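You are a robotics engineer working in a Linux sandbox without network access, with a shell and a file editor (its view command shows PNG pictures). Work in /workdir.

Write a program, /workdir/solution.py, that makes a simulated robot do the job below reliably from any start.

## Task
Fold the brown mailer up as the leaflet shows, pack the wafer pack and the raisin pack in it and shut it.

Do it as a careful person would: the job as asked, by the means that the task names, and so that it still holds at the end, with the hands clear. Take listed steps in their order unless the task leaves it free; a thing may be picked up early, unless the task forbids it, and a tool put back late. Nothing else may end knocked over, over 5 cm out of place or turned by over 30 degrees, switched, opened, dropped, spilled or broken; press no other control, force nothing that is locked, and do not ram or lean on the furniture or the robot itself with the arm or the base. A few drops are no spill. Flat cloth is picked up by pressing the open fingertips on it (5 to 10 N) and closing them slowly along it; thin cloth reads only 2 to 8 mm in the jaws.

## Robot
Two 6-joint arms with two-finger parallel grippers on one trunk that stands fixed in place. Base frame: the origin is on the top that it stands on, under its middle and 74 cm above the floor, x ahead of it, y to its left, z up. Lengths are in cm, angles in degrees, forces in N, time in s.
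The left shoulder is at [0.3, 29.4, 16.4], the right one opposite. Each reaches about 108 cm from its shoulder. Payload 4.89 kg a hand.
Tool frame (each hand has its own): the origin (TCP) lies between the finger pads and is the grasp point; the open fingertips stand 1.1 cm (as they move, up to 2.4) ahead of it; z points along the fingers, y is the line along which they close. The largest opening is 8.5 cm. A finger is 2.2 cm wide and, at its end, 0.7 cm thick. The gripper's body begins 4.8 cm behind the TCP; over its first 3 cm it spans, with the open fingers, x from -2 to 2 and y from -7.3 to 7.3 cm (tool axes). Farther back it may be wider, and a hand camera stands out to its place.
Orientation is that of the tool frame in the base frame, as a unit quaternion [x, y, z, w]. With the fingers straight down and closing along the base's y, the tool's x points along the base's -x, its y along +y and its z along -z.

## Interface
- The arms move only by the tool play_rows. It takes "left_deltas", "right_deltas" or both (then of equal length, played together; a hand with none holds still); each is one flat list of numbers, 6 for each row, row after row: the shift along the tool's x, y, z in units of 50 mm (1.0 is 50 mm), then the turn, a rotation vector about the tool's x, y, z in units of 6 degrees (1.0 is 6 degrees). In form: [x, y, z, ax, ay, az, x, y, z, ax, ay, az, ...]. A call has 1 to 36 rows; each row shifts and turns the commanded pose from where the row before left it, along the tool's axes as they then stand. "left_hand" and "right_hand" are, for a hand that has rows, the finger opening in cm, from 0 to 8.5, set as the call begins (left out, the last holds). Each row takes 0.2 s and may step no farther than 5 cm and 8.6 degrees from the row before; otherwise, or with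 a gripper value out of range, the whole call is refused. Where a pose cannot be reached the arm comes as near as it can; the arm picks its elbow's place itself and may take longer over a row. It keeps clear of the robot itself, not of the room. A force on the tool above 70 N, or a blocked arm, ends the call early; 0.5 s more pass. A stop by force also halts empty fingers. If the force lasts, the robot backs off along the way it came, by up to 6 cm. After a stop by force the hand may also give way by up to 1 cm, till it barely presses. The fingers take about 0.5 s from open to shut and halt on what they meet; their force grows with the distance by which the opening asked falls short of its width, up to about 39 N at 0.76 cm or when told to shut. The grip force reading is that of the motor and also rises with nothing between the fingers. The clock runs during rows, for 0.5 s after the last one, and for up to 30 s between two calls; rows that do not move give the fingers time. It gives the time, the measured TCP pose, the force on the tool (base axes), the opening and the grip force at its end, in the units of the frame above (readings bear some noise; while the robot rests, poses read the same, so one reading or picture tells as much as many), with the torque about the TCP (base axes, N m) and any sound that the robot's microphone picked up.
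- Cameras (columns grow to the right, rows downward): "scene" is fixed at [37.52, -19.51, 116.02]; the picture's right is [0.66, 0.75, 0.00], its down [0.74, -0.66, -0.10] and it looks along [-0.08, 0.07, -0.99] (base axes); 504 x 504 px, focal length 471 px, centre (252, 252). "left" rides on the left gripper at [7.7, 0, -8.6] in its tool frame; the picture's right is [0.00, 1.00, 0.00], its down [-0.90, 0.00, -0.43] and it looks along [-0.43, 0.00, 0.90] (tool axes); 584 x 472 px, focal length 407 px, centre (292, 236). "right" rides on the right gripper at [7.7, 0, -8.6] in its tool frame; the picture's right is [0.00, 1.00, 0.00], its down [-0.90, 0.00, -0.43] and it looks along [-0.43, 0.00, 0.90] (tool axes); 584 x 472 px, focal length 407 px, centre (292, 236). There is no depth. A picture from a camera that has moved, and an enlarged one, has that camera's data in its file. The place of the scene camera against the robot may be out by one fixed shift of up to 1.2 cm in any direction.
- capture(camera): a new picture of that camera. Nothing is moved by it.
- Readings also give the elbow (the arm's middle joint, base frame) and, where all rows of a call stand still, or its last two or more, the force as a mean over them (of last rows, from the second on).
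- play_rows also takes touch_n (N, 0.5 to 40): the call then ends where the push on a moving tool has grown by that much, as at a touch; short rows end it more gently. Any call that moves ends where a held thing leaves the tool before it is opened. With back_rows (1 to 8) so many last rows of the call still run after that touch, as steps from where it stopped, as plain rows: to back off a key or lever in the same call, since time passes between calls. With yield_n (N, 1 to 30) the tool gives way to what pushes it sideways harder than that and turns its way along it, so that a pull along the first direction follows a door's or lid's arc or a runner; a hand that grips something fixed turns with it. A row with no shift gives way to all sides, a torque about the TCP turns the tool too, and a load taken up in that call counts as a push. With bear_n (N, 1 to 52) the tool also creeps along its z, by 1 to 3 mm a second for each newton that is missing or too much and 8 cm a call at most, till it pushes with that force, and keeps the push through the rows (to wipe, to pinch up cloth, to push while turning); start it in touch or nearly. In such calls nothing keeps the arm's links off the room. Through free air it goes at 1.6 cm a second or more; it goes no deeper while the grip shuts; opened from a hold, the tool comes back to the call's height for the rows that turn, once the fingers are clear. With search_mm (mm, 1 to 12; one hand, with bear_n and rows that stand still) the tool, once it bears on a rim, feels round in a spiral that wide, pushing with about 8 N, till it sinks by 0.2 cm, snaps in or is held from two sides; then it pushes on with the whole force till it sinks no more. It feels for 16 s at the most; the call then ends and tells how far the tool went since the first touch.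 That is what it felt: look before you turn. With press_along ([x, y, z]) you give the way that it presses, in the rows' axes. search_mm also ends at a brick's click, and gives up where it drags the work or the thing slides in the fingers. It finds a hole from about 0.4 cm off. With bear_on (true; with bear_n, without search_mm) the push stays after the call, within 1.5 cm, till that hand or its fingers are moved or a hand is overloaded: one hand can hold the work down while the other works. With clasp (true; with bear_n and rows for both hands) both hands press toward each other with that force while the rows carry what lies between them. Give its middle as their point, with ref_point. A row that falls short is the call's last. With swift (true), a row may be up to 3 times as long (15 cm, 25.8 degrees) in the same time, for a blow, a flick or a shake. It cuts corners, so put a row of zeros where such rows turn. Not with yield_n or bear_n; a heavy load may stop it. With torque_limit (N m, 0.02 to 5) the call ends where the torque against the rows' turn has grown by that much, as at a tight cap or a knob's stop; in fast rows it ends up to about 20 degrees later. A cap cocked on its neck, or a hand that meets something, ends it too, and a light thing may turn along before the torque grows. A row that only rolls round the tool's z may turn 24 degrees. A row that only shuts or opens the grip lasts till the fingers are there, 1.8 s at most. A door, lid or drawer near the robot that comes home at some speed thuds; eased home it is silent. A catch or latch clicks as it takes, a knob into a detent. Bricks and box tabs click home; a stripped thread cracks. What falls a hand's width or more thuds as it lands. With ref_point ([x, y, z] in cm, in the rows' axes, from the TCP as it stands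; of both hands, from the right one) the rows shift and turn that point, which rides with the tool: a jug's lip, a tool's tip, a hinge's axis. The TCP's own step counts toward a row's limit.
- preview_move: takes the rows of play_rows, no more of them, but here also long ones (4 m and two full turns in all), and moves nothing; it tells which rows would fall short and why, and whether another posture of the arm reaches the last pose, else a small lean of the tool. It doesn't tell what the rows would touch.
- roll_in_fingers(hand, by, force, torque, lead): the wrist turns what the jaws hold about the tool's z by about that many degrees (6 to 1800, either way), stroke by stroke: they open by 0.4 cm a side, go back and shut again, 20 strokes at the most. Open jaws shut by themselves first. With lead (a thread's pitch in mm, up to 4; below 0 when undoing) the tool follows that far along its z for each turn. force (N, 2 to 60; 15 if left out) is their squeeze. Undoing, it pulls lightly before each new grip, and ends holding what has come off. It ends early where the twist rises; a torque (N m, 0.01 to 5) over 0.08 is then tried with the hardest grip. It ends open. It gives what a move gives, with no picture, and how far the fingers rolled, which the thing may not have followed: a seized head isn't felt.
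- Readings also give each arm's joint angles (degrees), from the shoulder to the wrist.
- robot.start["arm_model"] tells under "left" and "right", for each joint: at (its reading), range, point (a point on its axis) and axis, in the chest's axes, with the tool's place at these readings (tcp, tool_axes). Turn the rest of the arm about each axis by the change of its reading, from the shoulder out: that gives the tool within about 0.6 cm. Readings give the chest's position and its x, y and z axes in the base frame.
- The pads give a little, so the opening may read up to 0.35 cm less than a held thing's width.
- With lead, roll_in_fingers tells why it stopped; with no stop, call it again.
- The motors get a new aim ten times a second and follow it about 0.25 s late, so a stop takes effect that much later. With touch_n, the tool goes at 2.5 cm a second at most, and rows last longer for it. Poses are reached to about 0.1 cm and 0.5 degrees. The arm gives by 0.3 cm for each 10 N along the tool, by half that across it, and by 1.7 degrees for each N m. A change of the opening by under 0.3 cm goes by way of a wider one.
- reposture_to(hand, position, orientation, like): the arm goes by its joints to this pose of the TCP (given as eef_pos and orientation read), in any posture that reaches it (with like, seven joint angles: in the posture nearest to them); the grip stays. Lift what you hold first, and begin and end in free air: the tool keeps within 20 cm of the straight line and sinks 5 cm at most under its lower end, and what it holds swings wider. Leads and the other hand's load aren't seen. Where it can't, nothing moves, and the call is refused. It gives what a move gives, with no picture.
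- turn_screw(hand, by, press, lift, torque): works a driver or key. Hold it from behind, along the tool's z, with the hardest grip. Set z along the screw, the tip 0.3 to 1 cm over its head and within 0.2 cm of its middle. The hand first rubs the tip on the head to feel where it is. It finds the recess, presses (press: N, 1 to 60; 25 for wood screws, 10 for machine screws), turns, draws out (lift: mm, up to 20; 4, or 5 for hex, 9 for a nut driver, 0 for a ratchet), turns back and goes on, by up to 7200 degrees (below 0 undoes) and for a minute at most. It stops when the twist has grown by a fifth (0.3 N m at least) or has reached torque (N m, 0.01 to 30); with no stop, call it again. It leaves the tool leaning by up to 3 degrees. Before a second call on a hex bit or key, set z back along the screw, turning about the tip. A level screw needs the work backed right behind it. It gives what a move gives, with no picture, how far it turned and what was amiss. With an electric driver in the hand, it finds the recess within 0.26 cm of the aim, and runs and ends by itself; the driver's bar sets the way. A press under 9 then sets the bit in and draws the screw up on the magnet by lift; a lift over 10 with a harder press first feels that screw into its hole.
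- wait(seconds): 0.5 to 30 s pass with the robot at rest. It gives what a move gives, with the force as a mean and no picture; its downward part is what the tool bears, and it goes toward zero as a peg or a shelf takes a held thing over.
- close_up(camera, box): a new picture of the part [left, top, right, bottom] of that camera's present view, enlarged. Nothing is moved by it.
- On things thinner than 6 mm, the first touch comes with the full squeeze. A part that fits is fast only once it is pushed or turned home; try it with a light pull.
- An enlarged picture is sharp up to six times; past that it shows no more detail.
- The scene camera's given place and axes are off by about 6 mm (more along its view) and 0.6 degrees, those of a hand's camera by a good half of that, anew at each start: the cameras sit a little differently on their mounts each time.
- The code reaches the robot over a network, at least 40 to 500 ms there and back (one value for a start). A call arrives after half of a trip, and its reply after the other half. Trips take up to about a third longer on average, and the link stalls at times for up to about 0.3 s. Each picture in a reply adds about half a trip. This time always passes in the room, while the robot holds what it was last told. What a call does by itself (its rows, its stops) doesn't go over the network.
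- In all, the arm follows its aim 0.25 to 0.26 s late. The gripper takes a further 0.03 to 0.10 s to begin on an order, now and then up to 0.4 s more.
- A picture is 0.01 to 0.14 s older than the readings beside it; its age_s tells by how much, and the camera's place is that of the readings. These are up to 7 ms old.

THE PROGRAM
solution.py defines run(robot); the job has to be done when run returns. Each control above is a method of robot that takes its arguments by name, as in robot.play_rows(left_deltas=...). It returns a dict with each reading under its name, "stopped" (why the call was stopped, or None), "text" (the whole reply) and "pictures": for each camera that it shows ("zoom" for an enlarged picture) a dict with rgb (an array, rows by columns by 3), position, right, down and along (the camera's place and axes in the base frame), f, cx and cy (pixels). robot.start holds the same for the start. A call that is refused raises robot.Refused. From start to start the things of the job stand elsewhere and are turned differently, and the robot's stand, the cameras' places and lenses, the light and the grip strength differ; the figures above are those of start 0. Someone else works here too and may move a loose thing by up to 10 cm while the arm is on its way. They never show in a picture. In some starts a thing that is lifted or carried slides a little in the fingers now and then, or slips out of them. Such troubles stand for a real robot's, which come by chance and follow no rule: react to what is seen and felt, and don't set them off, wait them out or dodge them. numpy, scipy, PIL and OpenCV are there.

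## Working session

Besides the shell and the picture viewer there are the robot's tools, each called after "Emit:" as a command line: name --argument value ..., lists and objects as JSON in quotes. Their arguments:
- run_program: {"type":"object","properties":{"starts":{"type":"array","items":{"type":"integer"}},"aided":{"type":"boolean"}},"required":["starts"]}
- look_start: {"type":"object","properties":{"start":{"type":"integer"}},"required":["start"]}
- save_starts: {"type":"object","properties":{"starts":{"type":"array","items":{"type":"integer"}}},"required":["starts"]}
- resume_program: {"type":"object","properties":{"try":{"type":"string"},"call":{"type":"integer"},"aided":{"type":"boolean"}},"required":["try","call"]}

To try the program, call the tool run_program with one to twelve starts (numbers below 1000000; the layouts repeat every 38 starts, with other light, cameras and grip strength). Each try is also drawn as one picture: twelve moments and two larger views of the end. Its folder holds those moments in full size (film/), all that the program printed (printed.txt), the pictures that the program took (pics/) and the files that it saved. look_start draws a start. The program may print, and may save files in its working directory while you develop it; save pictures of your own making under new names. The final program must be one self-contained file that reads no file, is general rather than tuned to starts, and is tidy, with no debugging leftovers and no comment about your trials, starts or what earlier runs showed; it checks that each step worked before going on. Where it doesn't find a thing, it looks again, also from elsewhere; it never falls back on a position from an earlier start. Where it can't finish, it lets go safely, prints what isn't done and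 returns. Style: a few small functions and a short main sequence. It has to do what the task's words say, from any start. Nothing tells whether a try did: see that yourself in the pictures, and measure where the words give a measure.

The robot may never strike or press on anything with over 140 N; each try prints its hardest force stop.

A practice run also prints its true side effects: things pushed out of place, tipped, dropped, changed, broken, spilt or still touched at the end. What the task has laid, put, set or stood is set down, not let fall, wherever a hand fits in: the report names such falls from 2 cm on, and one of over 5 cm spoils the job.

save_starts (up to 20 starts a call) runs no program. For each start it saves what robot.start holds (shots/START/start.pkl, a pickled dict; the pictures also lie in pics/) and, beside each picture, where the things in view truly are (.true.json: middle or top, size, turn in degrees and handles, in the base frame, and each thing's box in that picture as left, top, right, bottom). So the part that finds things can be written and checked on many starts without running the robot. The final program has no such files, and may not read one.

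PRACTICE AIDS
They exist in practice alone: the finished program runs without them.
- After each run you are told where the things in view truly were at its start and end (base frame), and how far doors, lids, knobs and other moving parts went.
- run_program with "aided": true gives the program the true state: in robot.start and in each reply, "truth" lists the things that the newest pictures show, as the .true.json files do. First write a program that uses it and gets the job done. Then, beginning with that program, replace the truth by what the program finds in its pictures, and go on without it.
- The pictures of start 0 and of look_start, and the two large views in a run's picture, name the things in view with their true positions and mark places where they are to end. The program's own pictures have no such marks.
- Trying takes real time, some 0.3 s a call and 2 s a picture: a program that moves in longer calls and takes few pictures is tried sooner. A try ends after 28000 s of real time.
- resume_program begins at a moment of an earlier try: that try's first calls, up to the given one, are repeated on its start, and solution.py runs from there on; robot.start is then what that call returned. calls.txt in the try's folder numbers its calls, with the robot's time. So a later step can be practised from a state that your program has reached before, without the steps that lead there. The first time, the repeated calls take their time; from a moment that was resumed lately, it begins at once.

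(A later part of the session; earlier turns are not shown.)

View /tmp/m0.png

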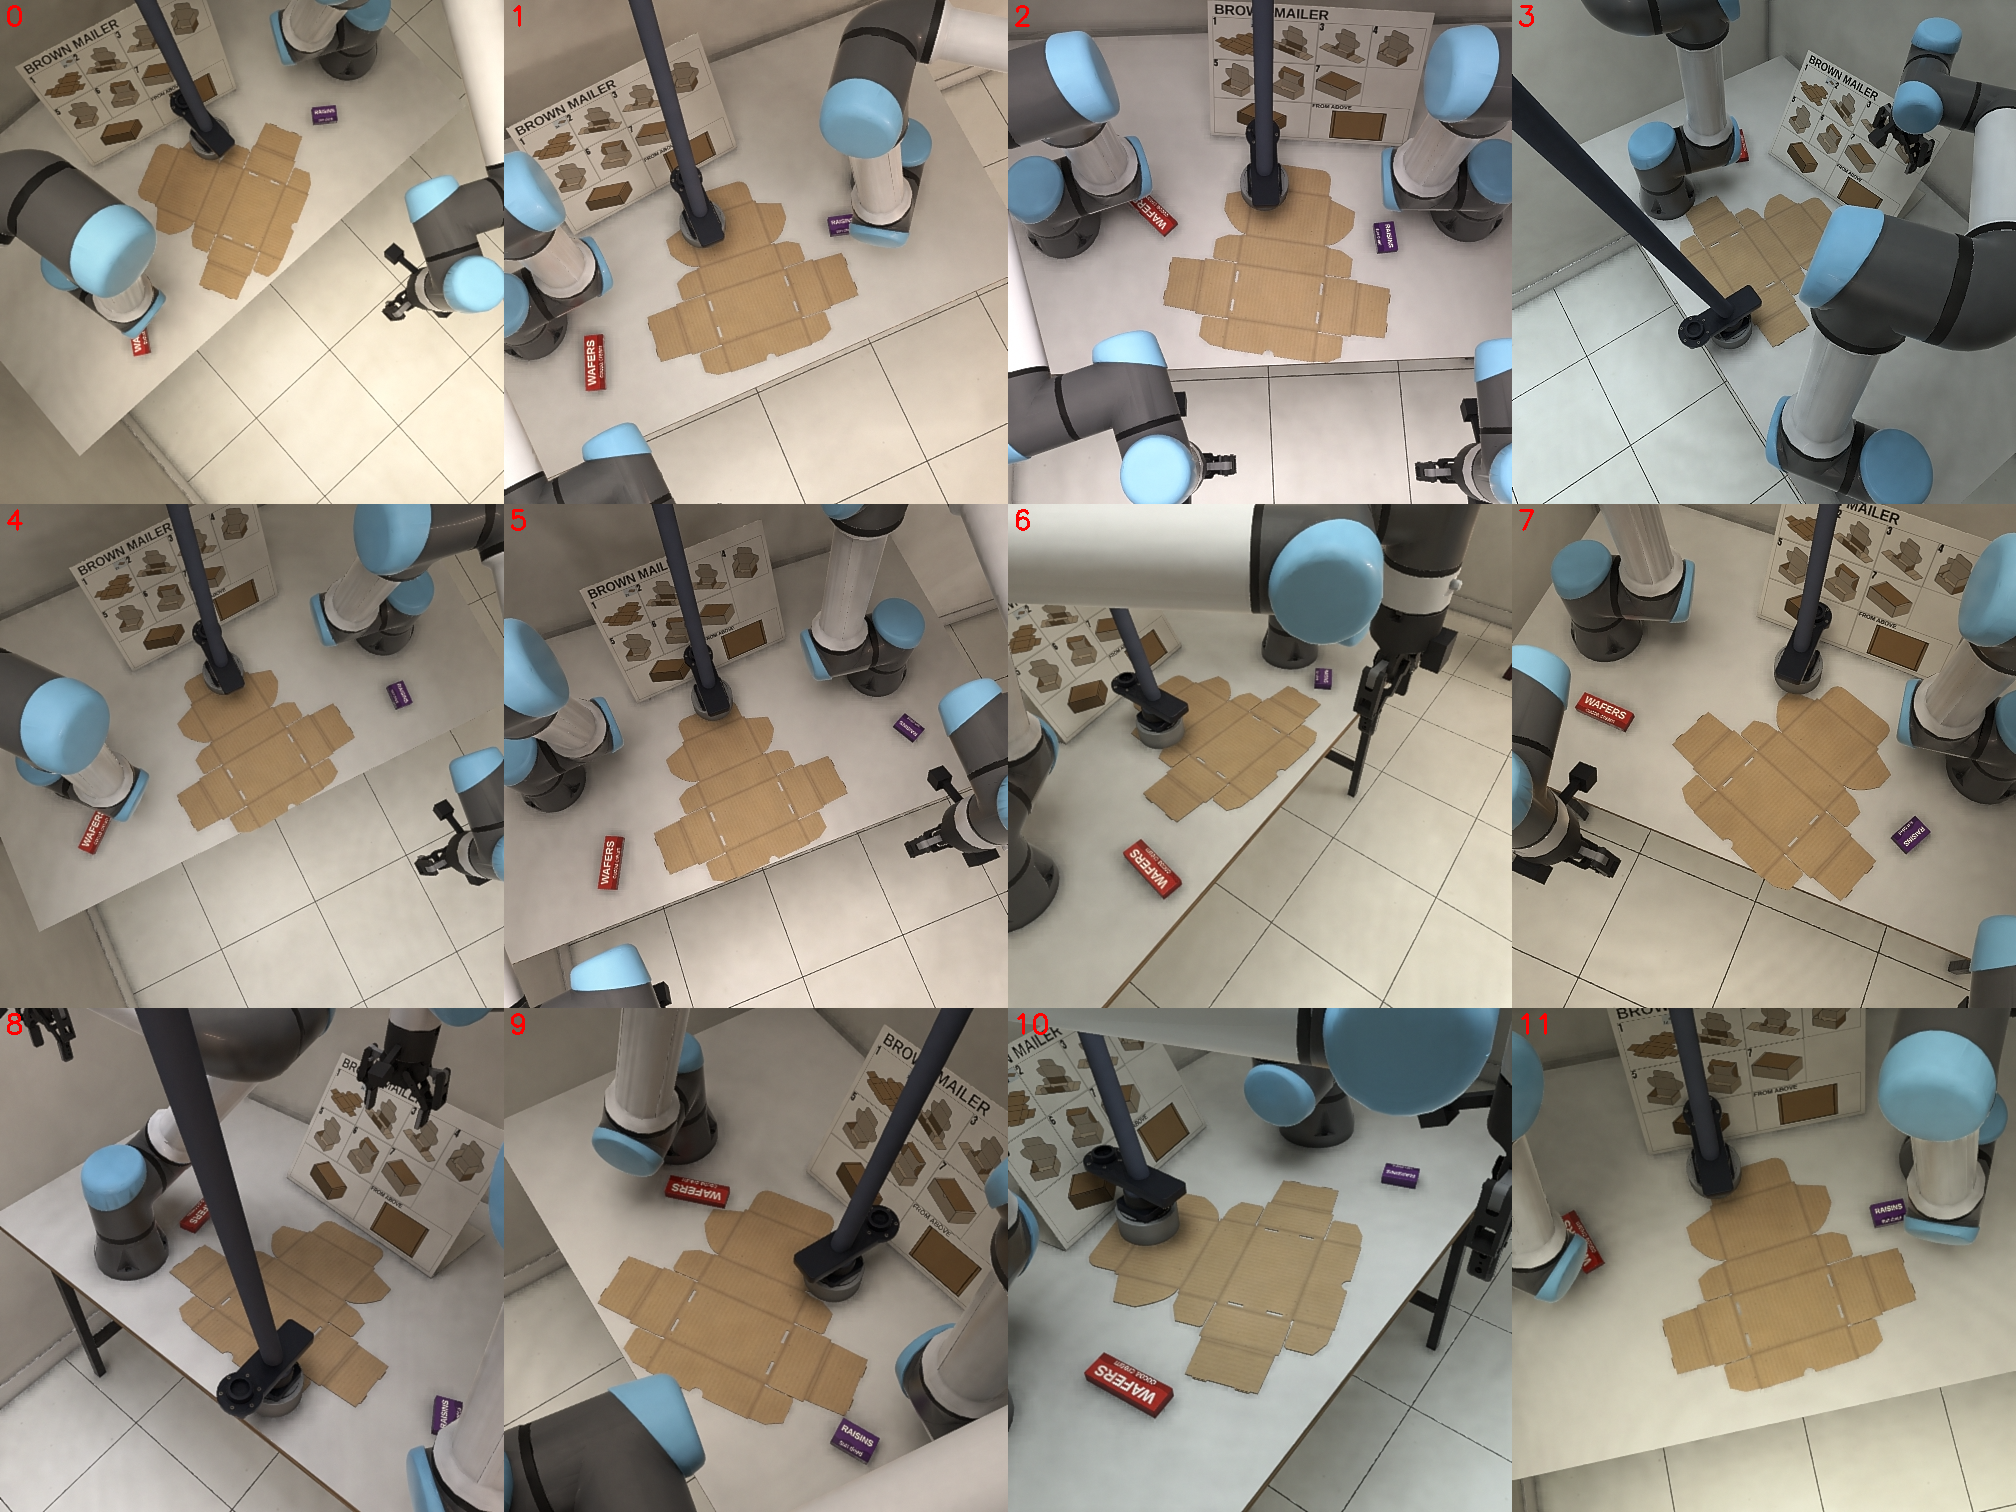

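View /tmp/m12.png

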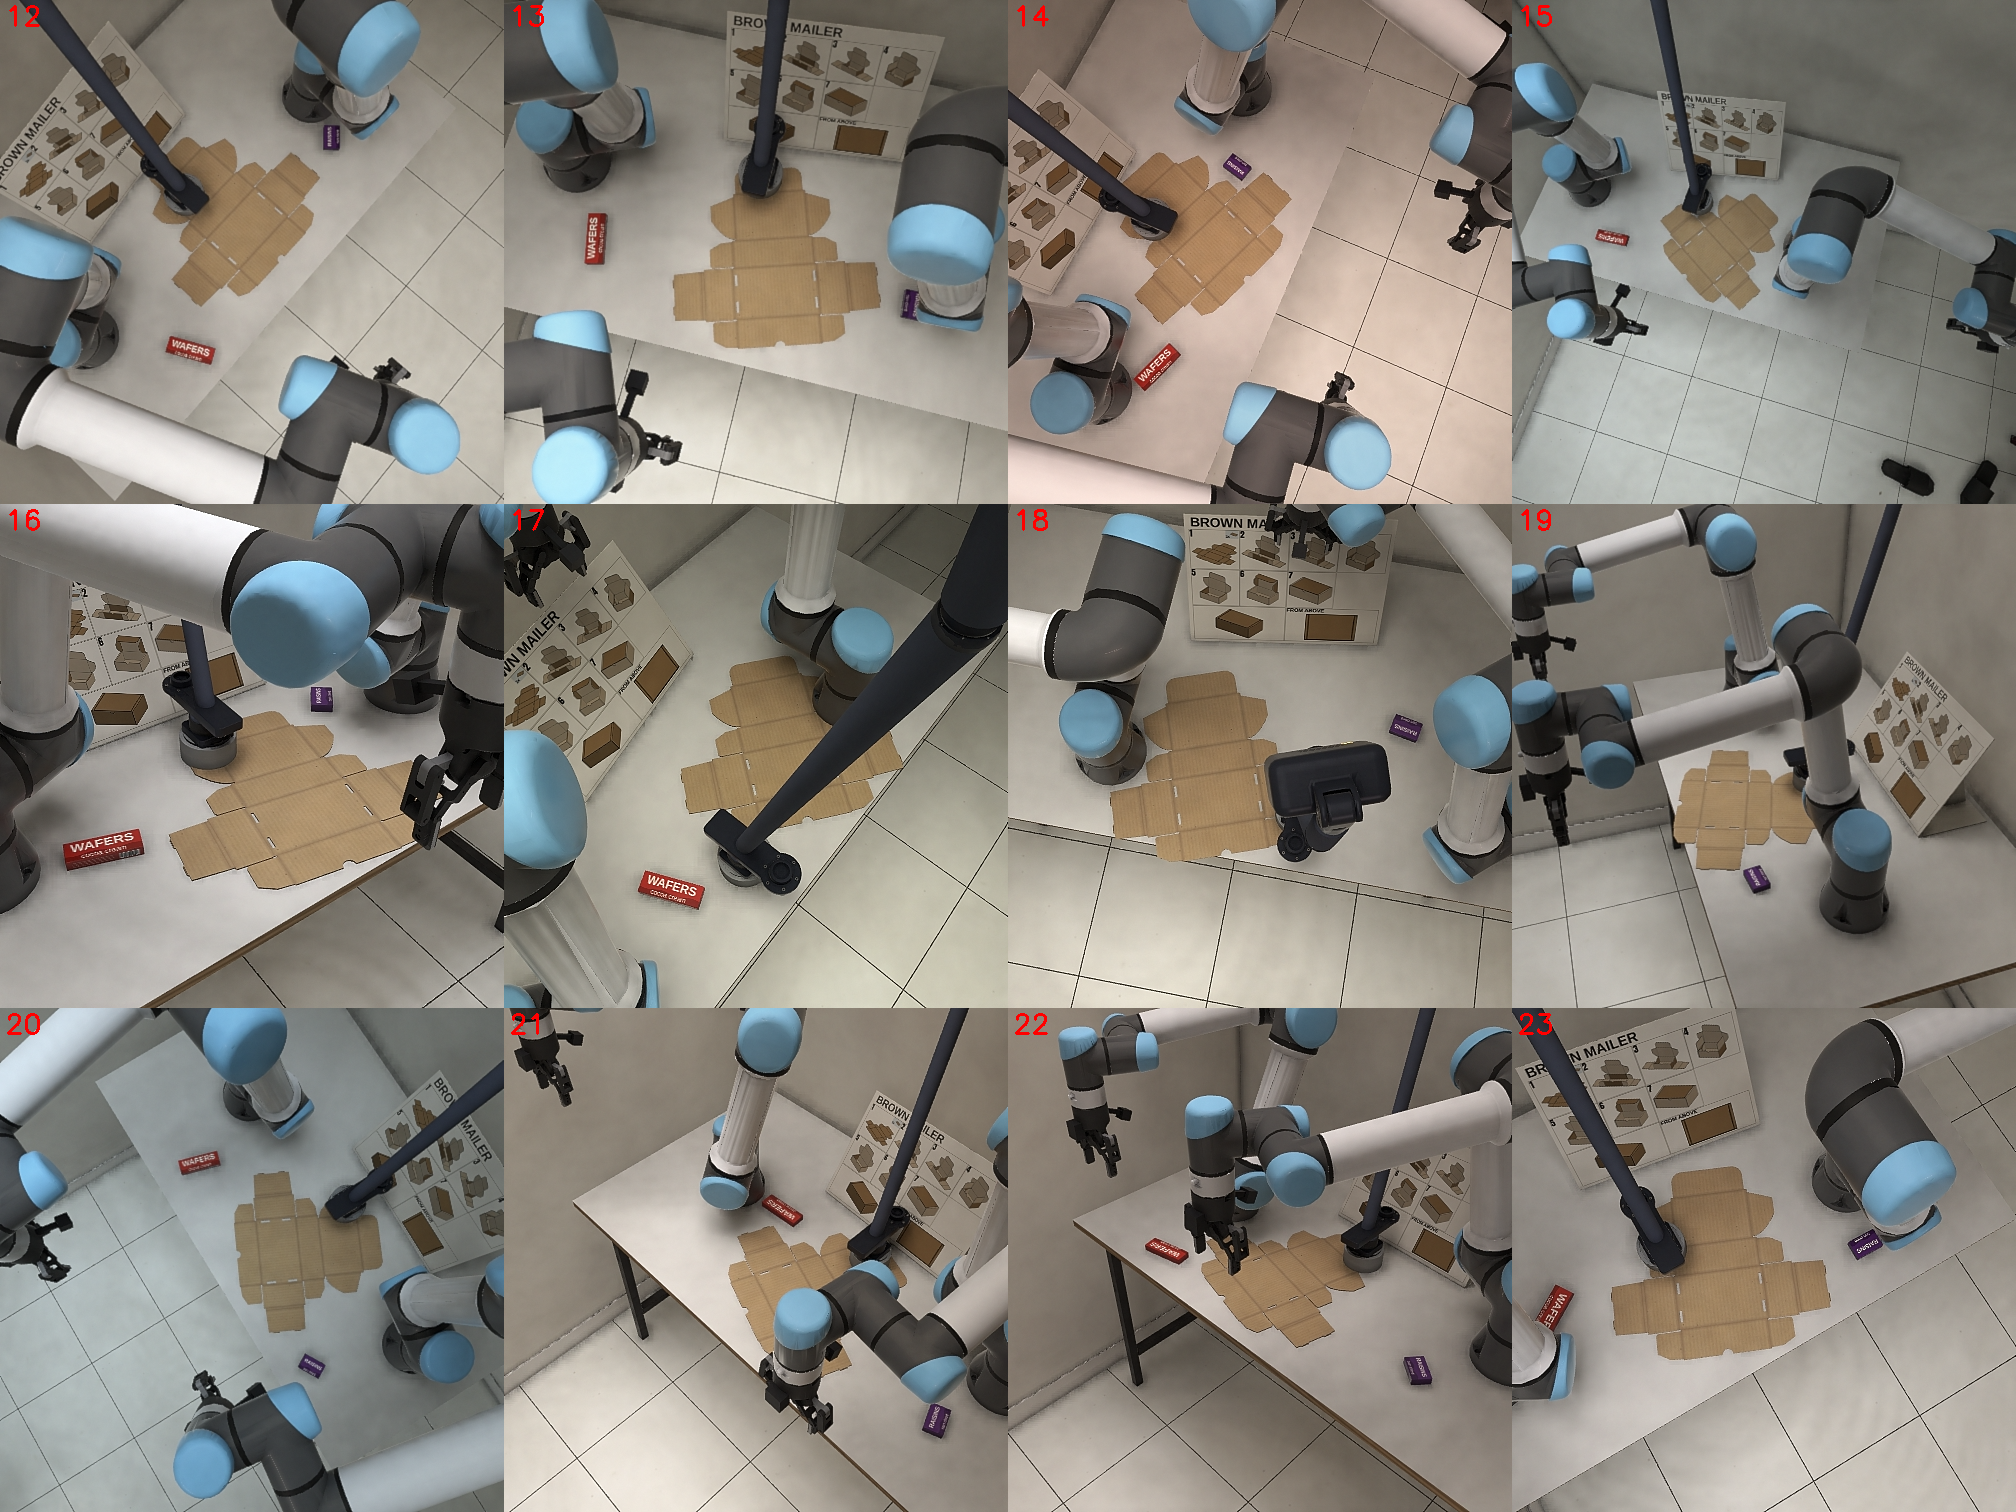

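View /tmp/m24.png

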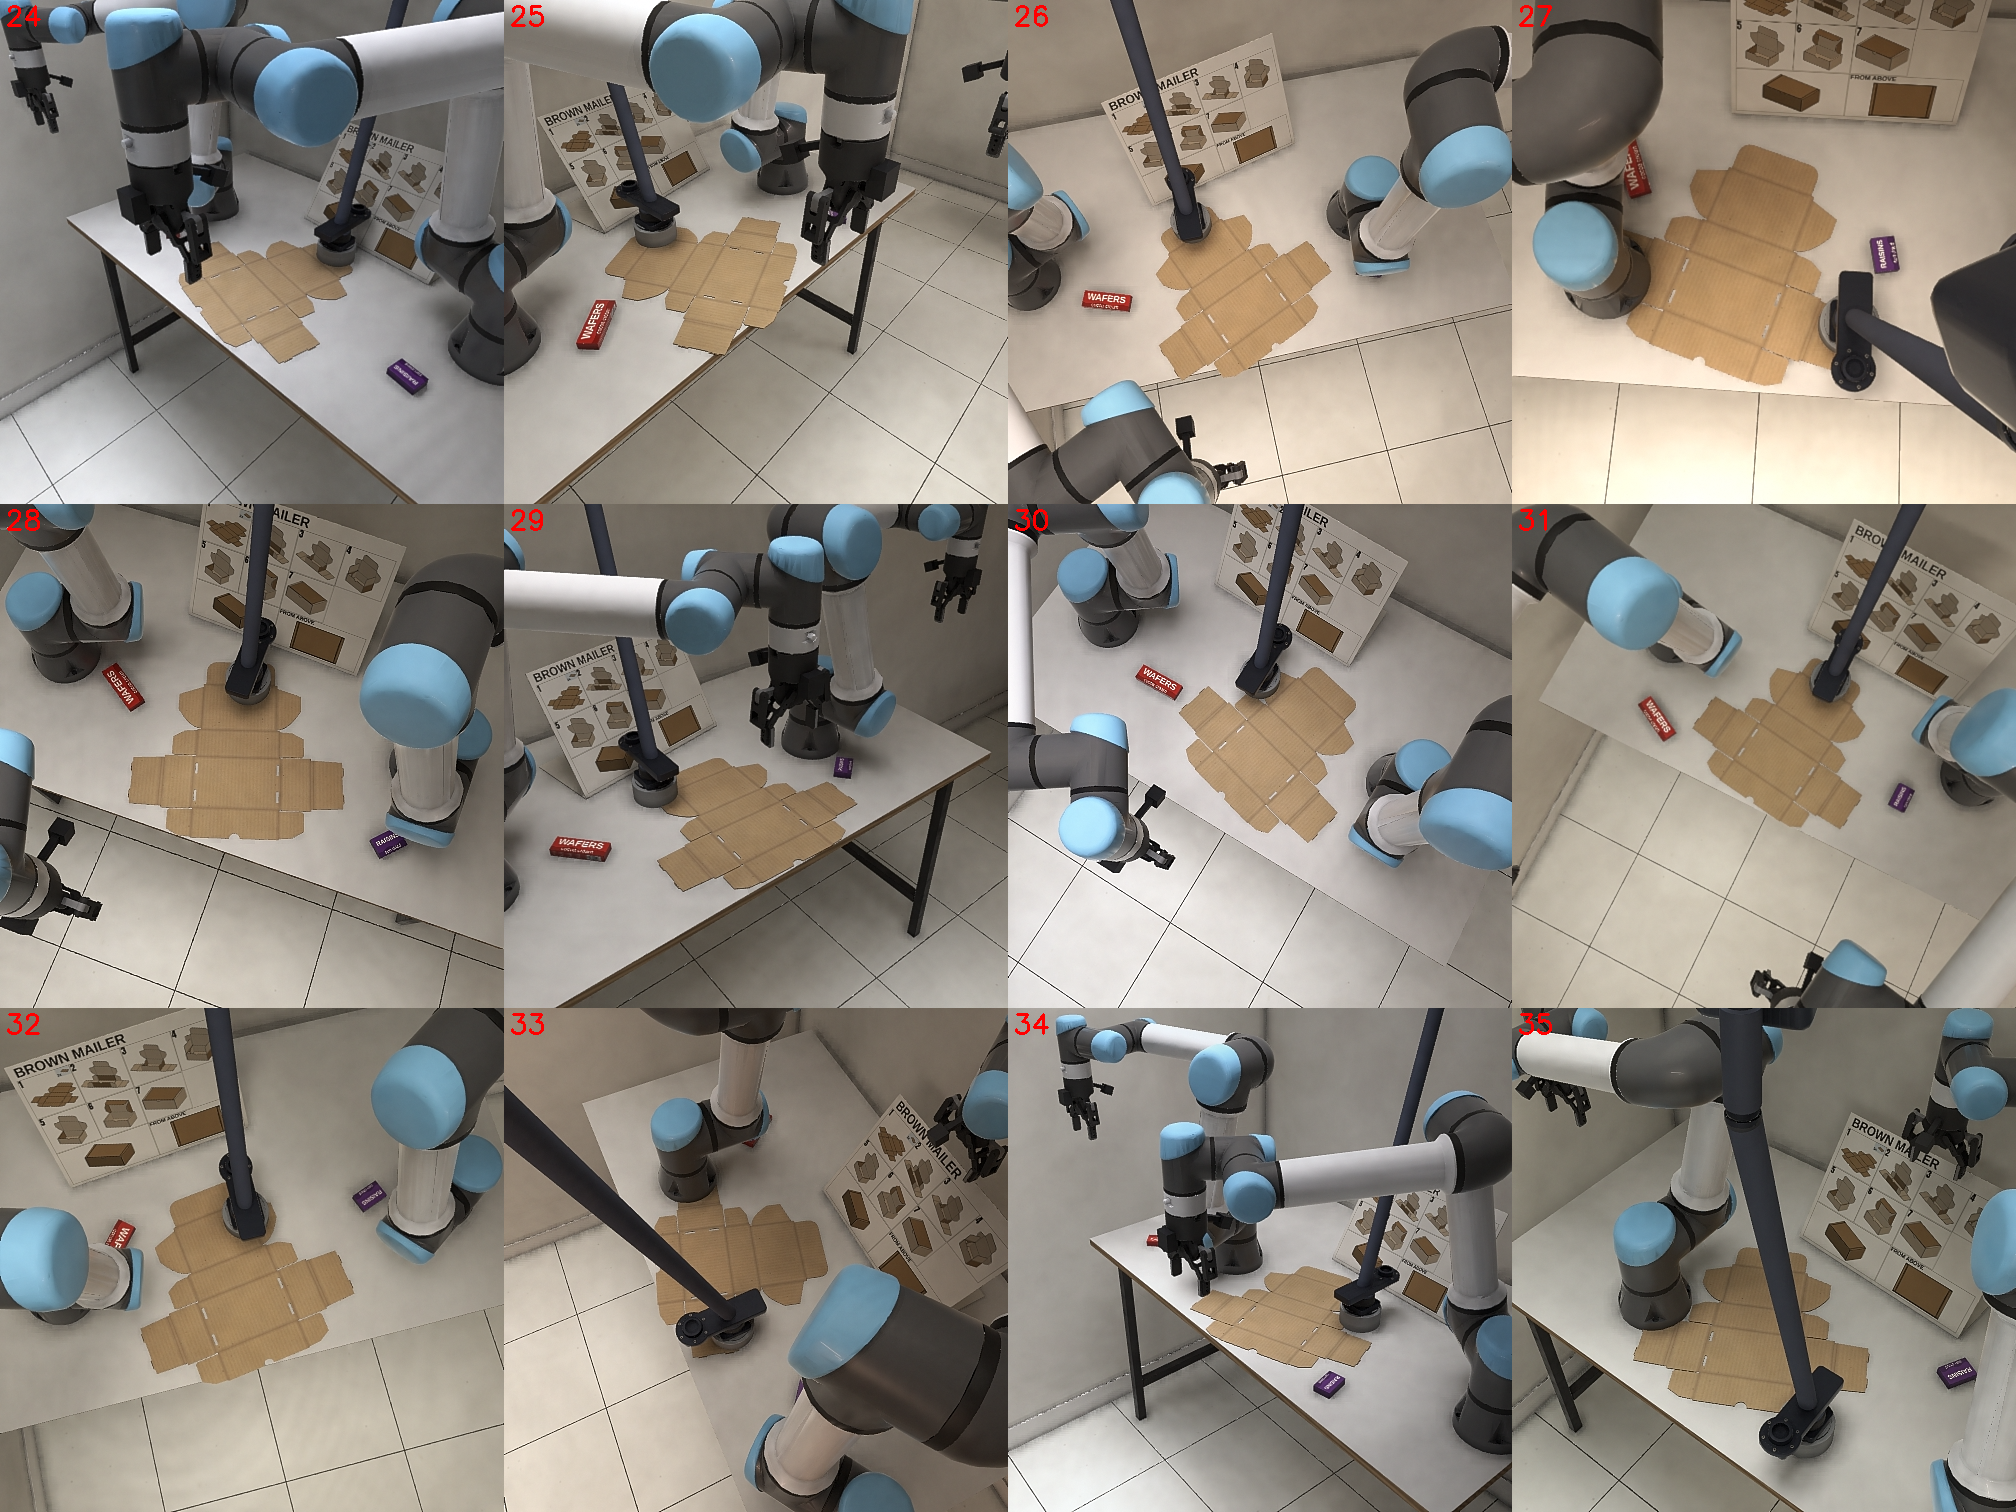

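```bash
cd /workdir; cat > solution.py <<'E'
import numpy as np, os, sys, json
from PIL import Image
def run(robot):
    print(os.getcwd(), sys.version, [m for m in dir(robot) if not m.startswith('_')])
    print(robot.start.keys())
    print(json.dumps(robot.start.get('truth')))
    r=robot.close_up(camera='scene', box=[170,0,390,150])
    print(r['text'])
    r=robot.close_up(camera='scene', box=[170,0,280,100])
    r=robot.close_up(camera='scene', box=[270,0,380,100])
    r=robot.close_up(camera='scene', box=[90,150,290,370])
    print(json.dumps(r.get('truth')))
E
```

```text
(no output)
```

Emit:
run_program --starts '[18]' --aided true

```text
start 18: the program ran to its end; ended at 1 s after 4 calls; force stops 0; side effects: none; picture: runs/004_start18/film.png
truly, at the start (base frame, cm): brown mailer middle [0.0, 17.4, 0.2], turned -70.0 degrees; wafer pack middle [25.1, 51.0, 0.9], turned 156.0 degrees; brown mailer inside top [0.3, 17.5, 0.3], turned -70.0 degrees; raisin pack middle [22.7, -19.8, 0.9], turned 79.0 degrees; mailer leaflet middle [47.2, 11.3, 13.3], turned -81.0 degrees; brown mailer right lid wing middle [20.0, 13.4, 0.2], turned to 0.0 degrees (shut 90.0, open 0.0); brown mailer tuck flap middle [24.2, 26.1, 0.2], turned to -0.0 degrees (shut 90.0, open 0.0); brown mailer lid middle [16.4, 23.3, 0.2], turned to -0.0 degrees (shut 90.0, open 0.0); brown mailer right back ear middle [12.0, 9.5, 0.2], turned to 0.0 degrees (shut 90.0, open 0.0)
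truly, at the end (base frame, cm): brown mailer middle [0.0, 17.4, 0.2], turned -70.0 degrees; wafer pack middle [25.1, 51.0, 0.9], turned 156.0 degrees; brown mailer inside top [0.3, 17.5, 0.3], turned -70.0 degrees; raisin pack middle [22.7, -19.8, 0.9], turned 79.0 degrees; mailer leaflet middle [47.2, 11.3, 13.3], turned -81.0 degrees; brown mailer right lid wing middle [20.0, 13.4, 0.2], turned to 0.0 degrees (shut 90.0, open 0.0); brown mailer tuck flap middle [24.2, 26.1, 0.2], turned to -0.0 degrees (shut 90.0, open 0.0); brown mailer lid middle [16.4, 23.3, 0.2], turned to -0.0 degrees (shut 90.0, open 0.0); brown mailer right back ear middle [12.0, 9.5, 0.2], turned to 0.0 degrees (shut 90.0, open 0.0)
truly, parts that move: brown mailer right lid wing turns from 90 (shut) to 0 (open) degrees: 0 at the start, 0 to 0 on the way, 0 at the end; brown mailer tuck flap turns from 90 (shut) to 0 (open) degrees: -0 at the start, -0 to -0 on the way, -0 at the end; brown mailer lid turns from 90 (shut) to 0 (open) degrees: -0 at the start, -0 to -0 on the way, -0 at the end; brown mailer right back ear turns from 90 (shut) to 0 (open) degrees: 0 at the start, 0 to 0 on the way, 0 at the end
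e": [6.2, 4.2, 1.8], "yaw": 79.0, "tilt": 0, "foot_top_z": [0.0, 1.8]}, {"name": "mailer leaflet", "centre": [47.2, 11.3, 13.3], "size": [42.0, 19.3, 26.5], "yaw": -81.0, "tilt": 0, "foot_top_z": [0.0, 26.5]}, {"name": "brown mailer right lid wing", "centre": [20.0, 13.4, 0.2], "handles": [[21.8, 11.6, 0.2]], "moves": "turns", "axis": [-0.94, -0.34, 0.0], "pivot": [19.0, 15.5, 0.2], "now": 0.0, "shut_open": [90.0, 0.0]}, {"name": "brown mailer tuck flap", "centre": [24.2, 26.1, 0.2], "handles": [[26.1, 26.8, 0.2]], "moves": "turns", "axis": [0.34, -0.94, 0.0], "pivot": [21.5, 25.1, 0.2], "now": -0.0, "shut_open": [90.0, 0.0]}, {"name": "brown mailer lid", "centre": [16.4, 23.3, 0.2], "moves": "turns", "axis": [0.34, -0.94, 0.0], "pivot": [11.2, 21.4, 0.2], "now": -0.0, "shut_open": [90.0, 0.0]}, {"name": "brown mailer right back ear", "centre": [12.0, 9.5, 0.2], "handles": [[12.3, 7.5, 0.2]], "moves": "turns", "axis": [-0.94, -0.34, 0.0], "pivot": [11.4, 11.9, 0.2], "now": 0.0, "shut_open": [90.0, 0.0]}]
2.29 times; it has an f, cx and cy of its own
[{"name": "brown mailer", "centre": [0.0, 17.4, 0.2], "size": [18.6, 11.3, 0.3], "yaw": -70.0, "tilt": 0, "foot_top_z": [0.0, 0.3]}, {"name": "wafer pack", "centre": [25.1, 51.0, 0.9], "size": [11.5, 4.0, 1.8], "yaw": 156.0, "tilt": 0, "foot_top_z": [0.0, 1.8]}, {"name": "brown mailer inside", "top": [0.3, 17.5, 0.3], "size": [14.2, 8.6], "yaw": -70.0}, {"name": "raisin pack", "centre": [22.7, -19.8, 0.9], "size": [6.2, 4.2, 1.8], "yaw": 79.0, "tilt": 0, "foot_top_z": [0.0, 1.8]}, {"name": "mailer leaflet", "centre": [47.2, 11.3, 13.3], "size": [42.0, 19.3, 26.5], "yaw": -81.0, "tilt": 0, "foot_top_z": [0.0, 26.5]}, {"name": "brown mailer right lid wing", "centre": [20.0, 13.4, 0.2], "handles": [[21.8, 11.6, 0.2]], "moves": "turns",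 "axis": [-0.94, -0.34, 0.0], "pivot": [19.0, 15.5, 0.2], "now": 0.0, "shut_open": [90.0, 0.0]}, {"name": "brown mailer tuck flap", "centre": [24.2, 26.1, 0.2], "handles": [[26.1, 26.8, 0.2]], "moves": "turns", "axis": [0.34, -0.94, 0.0], "pivot": [21.5, 25.1, 0.2], "now": -0.0, "shut_open": [90.0, 0.0]}, {"name": "brown mailer lid", "centre": [16.4, 23.3, 0.2], "moves": "turns", "axis": [0.34, -0.94, 0.0], "pivot": [11.2, 21.4, 0.2], "now": -0.0, "shut_open": [90.0, 0.0]}, {"name": "brown mailer right back ear", "centre": [12.0, 9.5, 0.2], "handles": [[12.3, 7.5, 0.2]], "moves": "turns", "axis": [-0.94, -0.34, 0.0], "pivot": [11.4, 11.9, 0.2], "now": 0.0, "shut_open": [90.0, 0.0]}]
```

```bash
cd /workdir; ls -R runs/004_start18 | head -50; head -c 1500 runs/004_start18/printed.txt; cat runs/004_start18/calls.txt; python3 -c "
from PIL import Image
import glob,numpy as np
fs=sorted(glob.glob('runs/004_start18/pics/*zoom*.png')); print(fs)
ims=[Image.open(f) for f in fs]; print([i.size for i in ims])
W=Image.new('RGB',(1400,1300))
for k,i in enumerate(ims): W.paste(i.resize((int(i.width*1.3),int(i.height*1.3))),((k%2)*700,(k//2)*650))
W.save('/tmp/a.png')"
```

```text
runs/004_start18:
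calls.txt
film
film.png
pics
printed.txt
solution.py

runs/004_start18/film:
00_0s.png
01_0s.png
02_0s.png
03_0s.png
04_0s.png
05_0s.png
06_1s.png
07_1s.png
08_1s.png
09_1s.png
10_1s.png
11_1s.png

runs/004_start18/pics:
000_left.json
000_left.png
000_right.json
000_right.png
000_scene.json
000_scene.png
001_zoom.json
001_zoom.png
002_zoom.json
002_zoom.png
003_zoom.json
003_zoom.png
004_zoom.json
004_zoom.png
/workdir/runs/004_start18 3.13.15 (main, Aug  5 2026, 12:25:43) [GCC 15.3.0] ['Refused', 'start']
dict_keys(['stopped', 'text', 'time_s', 'left_eef_pos', 'left_orientation', 'left_contact_force', 'left_ft_torque', 'left_opening', 'left_finger_force', 'left_joint angles', 'left_elbow', 'right_eef_pos', 'right_orientation', 'right_contact_force', 'right_ft_torque', 'right_opening', 'right_finger_force', 'right_joint angles', 'right_elbow', 'chest position', 'chest axes', 'truth', 'pictures', 'arm_model'])
[{"name": "brown mailer", "centre": [0.0, 17.4, 0.2], "size": [18.6, 11.3, 0.3], "yaw": -70.0, "tilt": 0, "foot_top_z": [0.0, 0.3]}, {"name": "wafer pack", "centre": [25.1, 51.0, 0.9], "size": [11.5, 4.0, 1.8], "yaw": 156.0, "tilt": 0, "foot_top_z": [0.0, 1.8]}, {"name": "brown mailer inside", "top": [0.3, 17.5, 0.3], "size": [14.2, 8.6], "yaw": -70.0}, {"name": "raisin pack", "centre": [22.7, -19.8, 0.9], "size": [6.2, 4.2, 1.8], "yaw": 79.0, "tilt": 0, "foot_top_z": [0.0, 1.8]}, {"name": "mailer leaflet", "centre": [47.2, 11.3, 13.3], "size": [42.0, 19.3, 26.5], "yaw": -81.0, "tilt": 0, "foot_top_z": [0.0, 26.5]}, {"name": "brown mailer right lid wing", "centre": [20.0, 13.4, 0.2], "handles": [[21.8, 11.6, 0.2]], "moves": "turns", "axis": [-0.94, -0.34, 0.0], "pivot": [19.0, 15.5, 0.2], "now": 0.0, "shut_open": [90.0, 0.0]}, {"name": "brown mailer tuck flap", "centre":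 [24.2, 26.1, 0.2], "handles": [[26.1, 26.8, 0.2]], "moves": "turns", "axis": [0.34, -0.94, 0.0], "pivot": [1 0.1 s close_up
2 0.4 s close_up
3 0.6 s close_up
4 0.9 s close_up
['runs/004_start18/pics/001_zoom.png', 'runs/004_start18/pics/002_zoom.png', 'runs/004_start18/pics/003_zoom.png', 'runs/004_start18/pics/004_zoom.png']
[(504, 504), (504, 504), (504, 504), (504, 504)]
```

View /tmp/a.png

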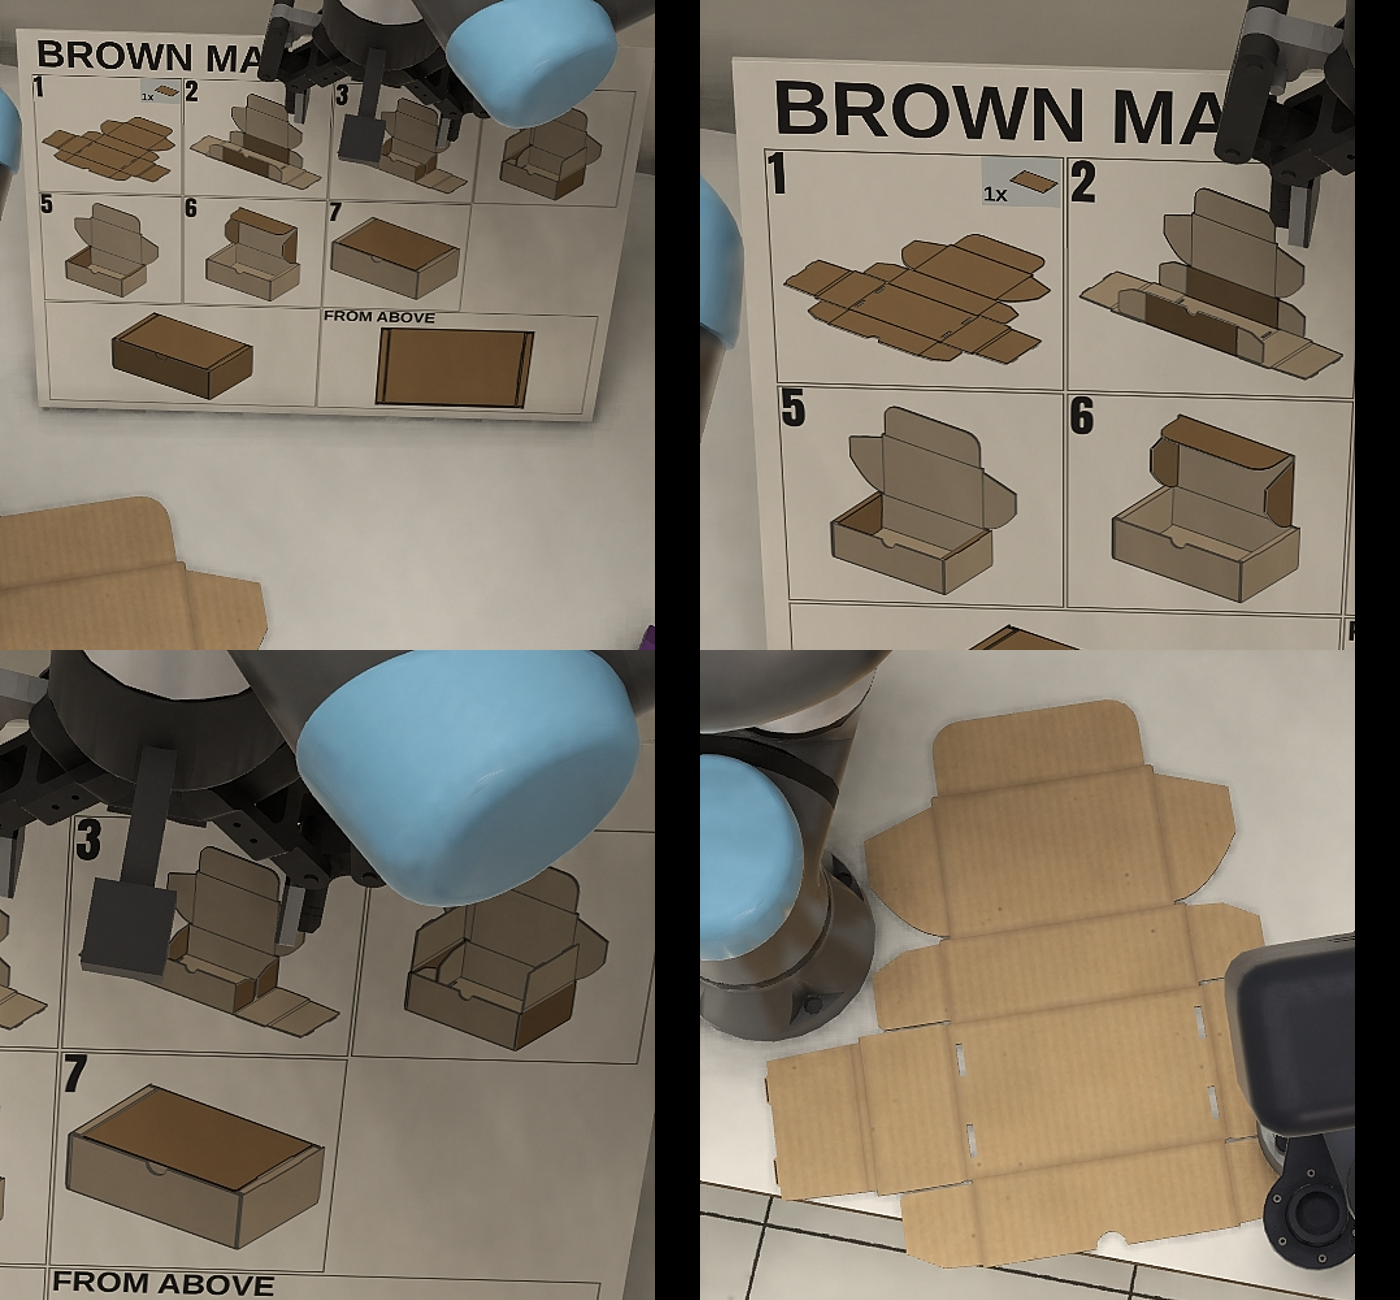

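```bash
cd /workdir; cat > /tmp/geo.py <<'E'
import json,numpy as np,collections,glob
acc=collections.defaultdict(lambda: collections.defaultdict(list))
for s in range(38):
    T=[]
    for f in glob.glob(f'shots/{s}/pics/*.true.json'): T+=json.load(open(f))['things']
    m=[t for t in T if t['name']=='brown mailer'][0]
    c=np.array(m['centre']); a=np.radians(m['yaw'])
    R=np.array([[np.cos(a),-np.sin(a),0],[np.sin(a),np.cos(a),0],[0,0,1]]); c[2]=0
    for t in T:
        if t['name'].startswith('brown'):
            for k in ('centre','pivot','top'):
                if k in t: acc[t['name']][k].append(R.T@(np.array(t[k])-c))
            if 'handles' in t: acc[t['name']]['h'].append(R.T@(np.array(t['handles'][0])-c))
            if 'axis' in t: acc[t['name']]['axis'].append(R.T@np.array(t['axis'])); acc[t['name']]['so'].append(t['shut_open'])
for n,d in acc.items():
    print(n,len(list(d.values())[0]),{k:np.round(np.mean(v,0),2).tolist() for k,v in d.items()})
for s in range(38):
    for f in glob.glob(f'shots/{s}/pics/*.true.json'):
        for t in json.load(open(f))['things']:
            if not t['name'].startswith(('brown','wafer','raisin')): print(s,f[-15:],t)
E
python3 /tmp/geo.py; python3 -c "
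import importlib
for m in 'mujoco scipy cv2 matplotlib numba torch skimage trimesh'.split():
    try: print(m, importlib.import_module(m).__version__)
    except Exception as e: print(m,'no')
"; which gcc g++ cc
```

```text
brown mailer 114 {'centre': [0.0, 0.0, 0.2]}
brown mailer inside 111 {'top': [-0.01, 0.4, 0.3]}
brown mailer left front ear 60 {'centre': [-11.5, -8.64, 0.2], 'pivot': [-8.99, -8.87, 0.2], 'h': [-13.44, -8.26, 0.2], 'axis': [0.0, 1.0, 0.0], 'so': [90.0, 0.0]}
brown mailer front wall 66 {'centre': [-0.01, -8.76, 0.2], 'pivot': [0.01, -5.64, 0.2], 'axis': [-1.0, -0.0, 0.0], 'so': [90.0, 0.0]}
brown mailer right front ear 57 {'centre': [11.49, -8.65, 0.2], 'pivot': [8.99, -8.87, 0.2], 'h': [13.44, -8.27, 0.2], 'axis': [0.0, -1.0, 0.0], 'so': [90.0, 0.0]}
brown mailer left outer wall 39 {'centre': [-12.48, 0.02, 0.2], 'pivot': [-9.33, 0.02, 0.2], 'axis': [0.0, 1.0, 0.0], 'so': [90.0, 0.0]}
brown mailer left wall top 30 {'centre': [-15.98, 0.05, 0.2], 'pivot': [-15.62, 0.05, 0.2], 'axis': [0.0, 1.0, 0.0], 'so': [90.0, 0.0]}
brown mailer right inner wall 42 {'centre': [19.42, -0.02, 0.2], 'pivot': [16.31, -0.02, 0.2], 'h': [21.75, -0.03, 0.2], 'axis': [0.0, -1.0, 0.0], 'so': [90.0, 0.0]}
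brown mailer right wall top 39 {'centre': [15.99, -0.01, 0.2], 'pivot': [15.64, -0.02, 0.2], 'axis': [-0.0, -1.0, 0.0], 'so': [90.0, 0.0]}
brown mailer right outer wall 36 {'centre': [12.5, -0.01, 0.2], 'pivot': [9.35, 0.01, 0.2], 'axis': [-0.0, -1.0, 0.0], 'so': [90.0, 0.0]}
brown mailer tuck flap 24 {'centre': [0.05, 25.71, 0.2], 'pivot': [0.05, 22.89, 0.2], 'h': [0.04, 27.71, 0.2], 'axis': [1.0, -0.0, 0.0], 'so': [90.0, 0.0]}
brown mailer right lid wing 18 {'centre': [10.56, 17.46, 0.2], 'pivot': [8.24, 17.26, 0.2], 'h': [12.85, 18.57, 0.2], 'axis': [0.0, -1.0, 0.0], 'so': [90.0, 0.0]}
brown mailer lid 24 {'centre': [0.03, 17.43, 0.2], 'pivot': [0.01, 11.93, 0.2], 'axis': [1.0, -0.0, 0.0], 'so': [90.0, 0.0]}
brown mailer left lid wing 18 {'centre': [-10.54, 17.47, 0.2], 'pivot': [-8.19, 17.27, 0.2], 'h': [-12.8, 18.63, 0.2], 'axis': [-0.0, 1.0, 0.0], 'so': [90.0, 0.0]}
brown mailer right back ear 24 {'centre': [11.55, 8.62, 0.2], 'pivot': [9.06, 8.84, 0.2], 'h': [13.48, 8.23, 0.2], 'axis': [-0.0, -1.0, 0.0], 'so': [90.0, 0.0]}
brown mailer back wall 12 {'centre': [0.09, 8.81, 0.2], 'pivot': [0.06, 5.65, 0.2], 'axis': [1.0, -0.01, 0.0], 'so': [90.0, 0.0]}
brown mailer left back ear 12 {'centre': [-11.46, 8.73, 0.2], 'pivot': [-8.96, 8.93, 0.2], 'h': [-13.42, 8.36, 0.2], 'axis': [0.0, 1.0, 0.0], 'so': [90.0, 0.0]}
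brown mailer left inner wall 27 {'centre': [-19.39, 0.03, 0.2], 'pivot': [-16.3, 0.03, 0.2], 'h': [-21.74, 0.03, 0.2], 'axis': [0.0, 1.0, 0.0], 'so': [90.0, 0.0]}
3 scene.true.json {'name': 'mailer leaflet', 'centre': [51.6, 21.2, 13.3], 'size': [42.0, 19.3, 26.5], 'yaw': -78.0, 'tilt': 0, 'foot_top_z': [0.0, 26.5], 'box': [256, 50, 439, 219]}
3 right.true.json {'name': 'mailer leaflet', 'centre': [51.6, 21.2, 13.3], 'size': [42.0, 19.3, 26.5], 'yaw': -78.0, 'tilt': 0, 'foot_top_z': [0.0, 26.5], 'box': [220, 56, 584, 472]}
3 _left.true.json {'name': 'mailer leaflet', 'centre': [51.6, 21.2, 13.3], 'size': [42.0, 19.3, 26.5], 'yaw': -78.0, 'tilt': 0, 'foot_top_z': [0.0, 26.5]}
8 scene.true.json {'name': 'mailer leaflet', 'centre': [52.1, 10.2, 13.3], 'size': [42.0, 19.3, 26.5], 'yaw': -99.0, 'tilt': 0, 'foot_top_z': [0.0, 26.5], 'box': [286, 45, 504, 271]}
8 right.true.json {'name': 'mailer leaflet', 'centre': [52.1, 10.2, 13.3], 'size': [42.0, 19.3, 26.5], 'yaw': -99.0, 'tilt': 0, 'foot_top_z': [0.0, 26.5], 'box': [28, 135, 584, 472]}
8 _left.true.json {'name': 'mailer leaflet', 'centre': [52.1, 10.2, 13.3], 'size': [42.0, 19.3, 26.5], 'yaw': -99.0, 'tilt': 0, 'foot_top_z': [0.0, 26.5], 'box': [0, 356, 45, 411]}
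17 scene.true.json {'name': 'mailer leaflet', 'centre': [45.8, -7.5, 13.3], 'size': [42.0, 19.3, 26.5], 'yaw': -78.0, 'tilt': 0, 'foot_top_z': [0.0, 26.5], 'box': [0, 36, 190, 299]}
17 right.true.json {'name': 'mailer leaflet', 'centre': [45.8, -7.5, 13.3], 'size': [42.0, 19.3, 26.5], 'yaw': -78.0, 'tilt': 0, 'foot_top_z': [0.0, 26.5]}
17 _left.true.json {'name': 'mailer leaflet', 'centre': [45.8, -7.5, 13.3], 'size': [42.0, 19.3, 26.5], 'yaw': -78.0, 'tilt': 0, 'foot_top_z': [0.0, 26.5], 'box': [0, 0, 584, 382]}
18 scene.true.json {'name': 'mailer leaflet', 'centre': [47.2, 11.3, 13.3], 'size': [42.0, 19.3, 26.5], 'yaw': -81.0, 'tilt': 0, 'foot_top_z': [0.0, 26.5], 'box': [175, 9, 391, 142]}
18 right.true.json {'name': 'mailer leaflet', 'centre': [47.2, 11.3, 13.3], 'size': [42.0, 19.3, 26.5], 'yaw': -81.0, 'tilt': 0, 'foot_top_z': [0.0, 26.5], 'box': [0, 0, 584, 472]}
18 _left.true.json {'name': 'mailer leaflet', 'centre': [47.2, 11.3, 13.3], 'size': [42.0, 19.3, 26.5], 'yaw': -81.0, 'tilt': 0, 'foot_top_z': [0.0, 26.5]}
27 scene.true.json {'name': 'mailer leaflet', 'centre': [48.4, 2.0, 13.3], 'size': [42.0, 19.3, 26.5], 'yaw': -89.0, 'tilt': 0, 'foot_top_z': [0.0, 26.5], 'box': [219, 0, 480, 125]}
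27 right.true.json {'name': 'mailer leaflet', 'centre': [48.4, 2.0, 13.3], 'size': [42.0, 19.3, 26.5], 'yaw': -89.0, 'tilt': 0, 'foot_top_z': [0.0, 26.5], 'box': [0, 38, 557, 362]}
27 _left.true.json {'name': 'mailer leaflet', 'centre': [48.4, 2.0, 13.3], 'size': [42.0, 19.3, 26.5], 'yaw': -89.0, 'tilt': 0, 'foot_top_z': [0.0, 26.5]}
33 scene.true.json {'name': 'mailer leaflet', 'centre': [46.0, 3.1, 13.3], 'size': [42.0, 19.3, 26.5], 'yaw': -89.0, 'tilt': 0, 'foot_top_z': [0.0, 26.5], 'box': [318, 86, 504, 302]}
33 right.true.json {'name': 'mailer leaflet', 'centre': [46.0, 3.1, 13.3], 'size': [42.0, 19.3, 26.5], 'yaw': -89.0, 'tilt': 0, 'foot_top_z': [0.0, 26.5], 'box': [0, 0, 584, 351]}
33 _left.true.json {'name': 'mailer leaflet', 'centre': [46.0, 3.1, 13.3], 'size': [42.0, 19.3, 26.5], 'yaw': -89.0, 'tilt': 0, 'foot_top_z': [0.0, 26.5]}
35 scene.true.json {'name': 'mailer leaflet', 'centre': [47.1, 7.4, 13.3], 'size': [42.0, 19.3, 26.5], 'yaw': -96.0, 'tilt': 0, 'foot_top_z': [0.0, 26.5], 'box': [287, 104, 492, 331]}
35 right.true.json {'name': 'mailer leaflet', 'centre': [47.1, 7.4, 13.3], 'size': [42.0, 19.3, 26.5], 'yaw': -96.0, 'tilt': 0, 'foot_top_z': [0.0, 26.5], 'box': [0, 0, 584, 435]}
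35 _left.true.json {'name': 'mailer leaflet', 'centre': [47.1, 7.4, 13.3], 'size': [42.0, 19.3, 26.5], 'yaw': -96.0, 'tilt': 0, 'foot_top_z': [0.0, 26.5]}
36 scene.true.json {'name': 'mailer leaflet', 'centre': [52.6, -10.2, 13.3], 'size': [42.0, 19.3, 26.5], 'yaw': -101.0, 'tilt': 0, 'foot_top_z': [0.0, 26.5], 'box': [179, 94, 317, 189]}
36 right.true.json {'name': 'mailer leaflet', 'centre': [52.6, -10.2, 13.3], 'size': [42.0, 19.3, 26.5], 'yaw': -101.0, 'tilt': 0, 'foot_top_z': [0.0, 26.5]}
36 _left.true.json {'name': 'mailer leaflet', 'centre': [52.6, -10.2, 13.3], 'size': [42.0, 19.3, 26.5], 'yaw': -101.0, 'tilt': 0, 'foot_top_z': [0.0, 26.5], 'box': [0, 0, 489, 364]}
37 scene.true.json {'name': 'mailer leaflet', 'centre': [44.5, -11.6, 13.3], 'size': [42.0, 19.3, 26.5], 'yaw': -90.0, 'tilt': 0, 'foot_top_z': [0.0, 26.5], 'box': [7, 96, 216, 332]}
37 right.true.json {'name': 'mailer leaflet', 'centre': [44.5, -11.6, 13.3], 'size': [42.0, 19.3, 26.5], 'yaw': -90.0, 'tilt': 0, 'foot_top_z': [0.0, 26.5]}
37 _left.true.json {'name': 'mailer leaflet', 'centre': [44.5, -11.6, 13.3], 'size': [42.0, 19.3, 26.5], 'yaw': -90.0, 'tilt': 0, 'foot_top_z': [0.0, 26.5], 'box': [0, 0, 584, 433]}
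mujoco 3.10.0
scipy 1.16.1
cv2 4.12.0
matplotlib no
numba no
torch no
skimage no
trimesh nowhich: no gcc in (/usr/local/sbin:/usr/local/bin:/usr/sbin:/usr/bin:/sbin:/bin)
which: no g++ in (/usr/local/sbin:/usr/local/bin:/usr/sbin:/usr/bin:/sbin:/bin)
which: no cc in (/usr/local/sbin:/usr/local/bin:/usr/sbin:/usr/bin:/sbin:/bin)
```

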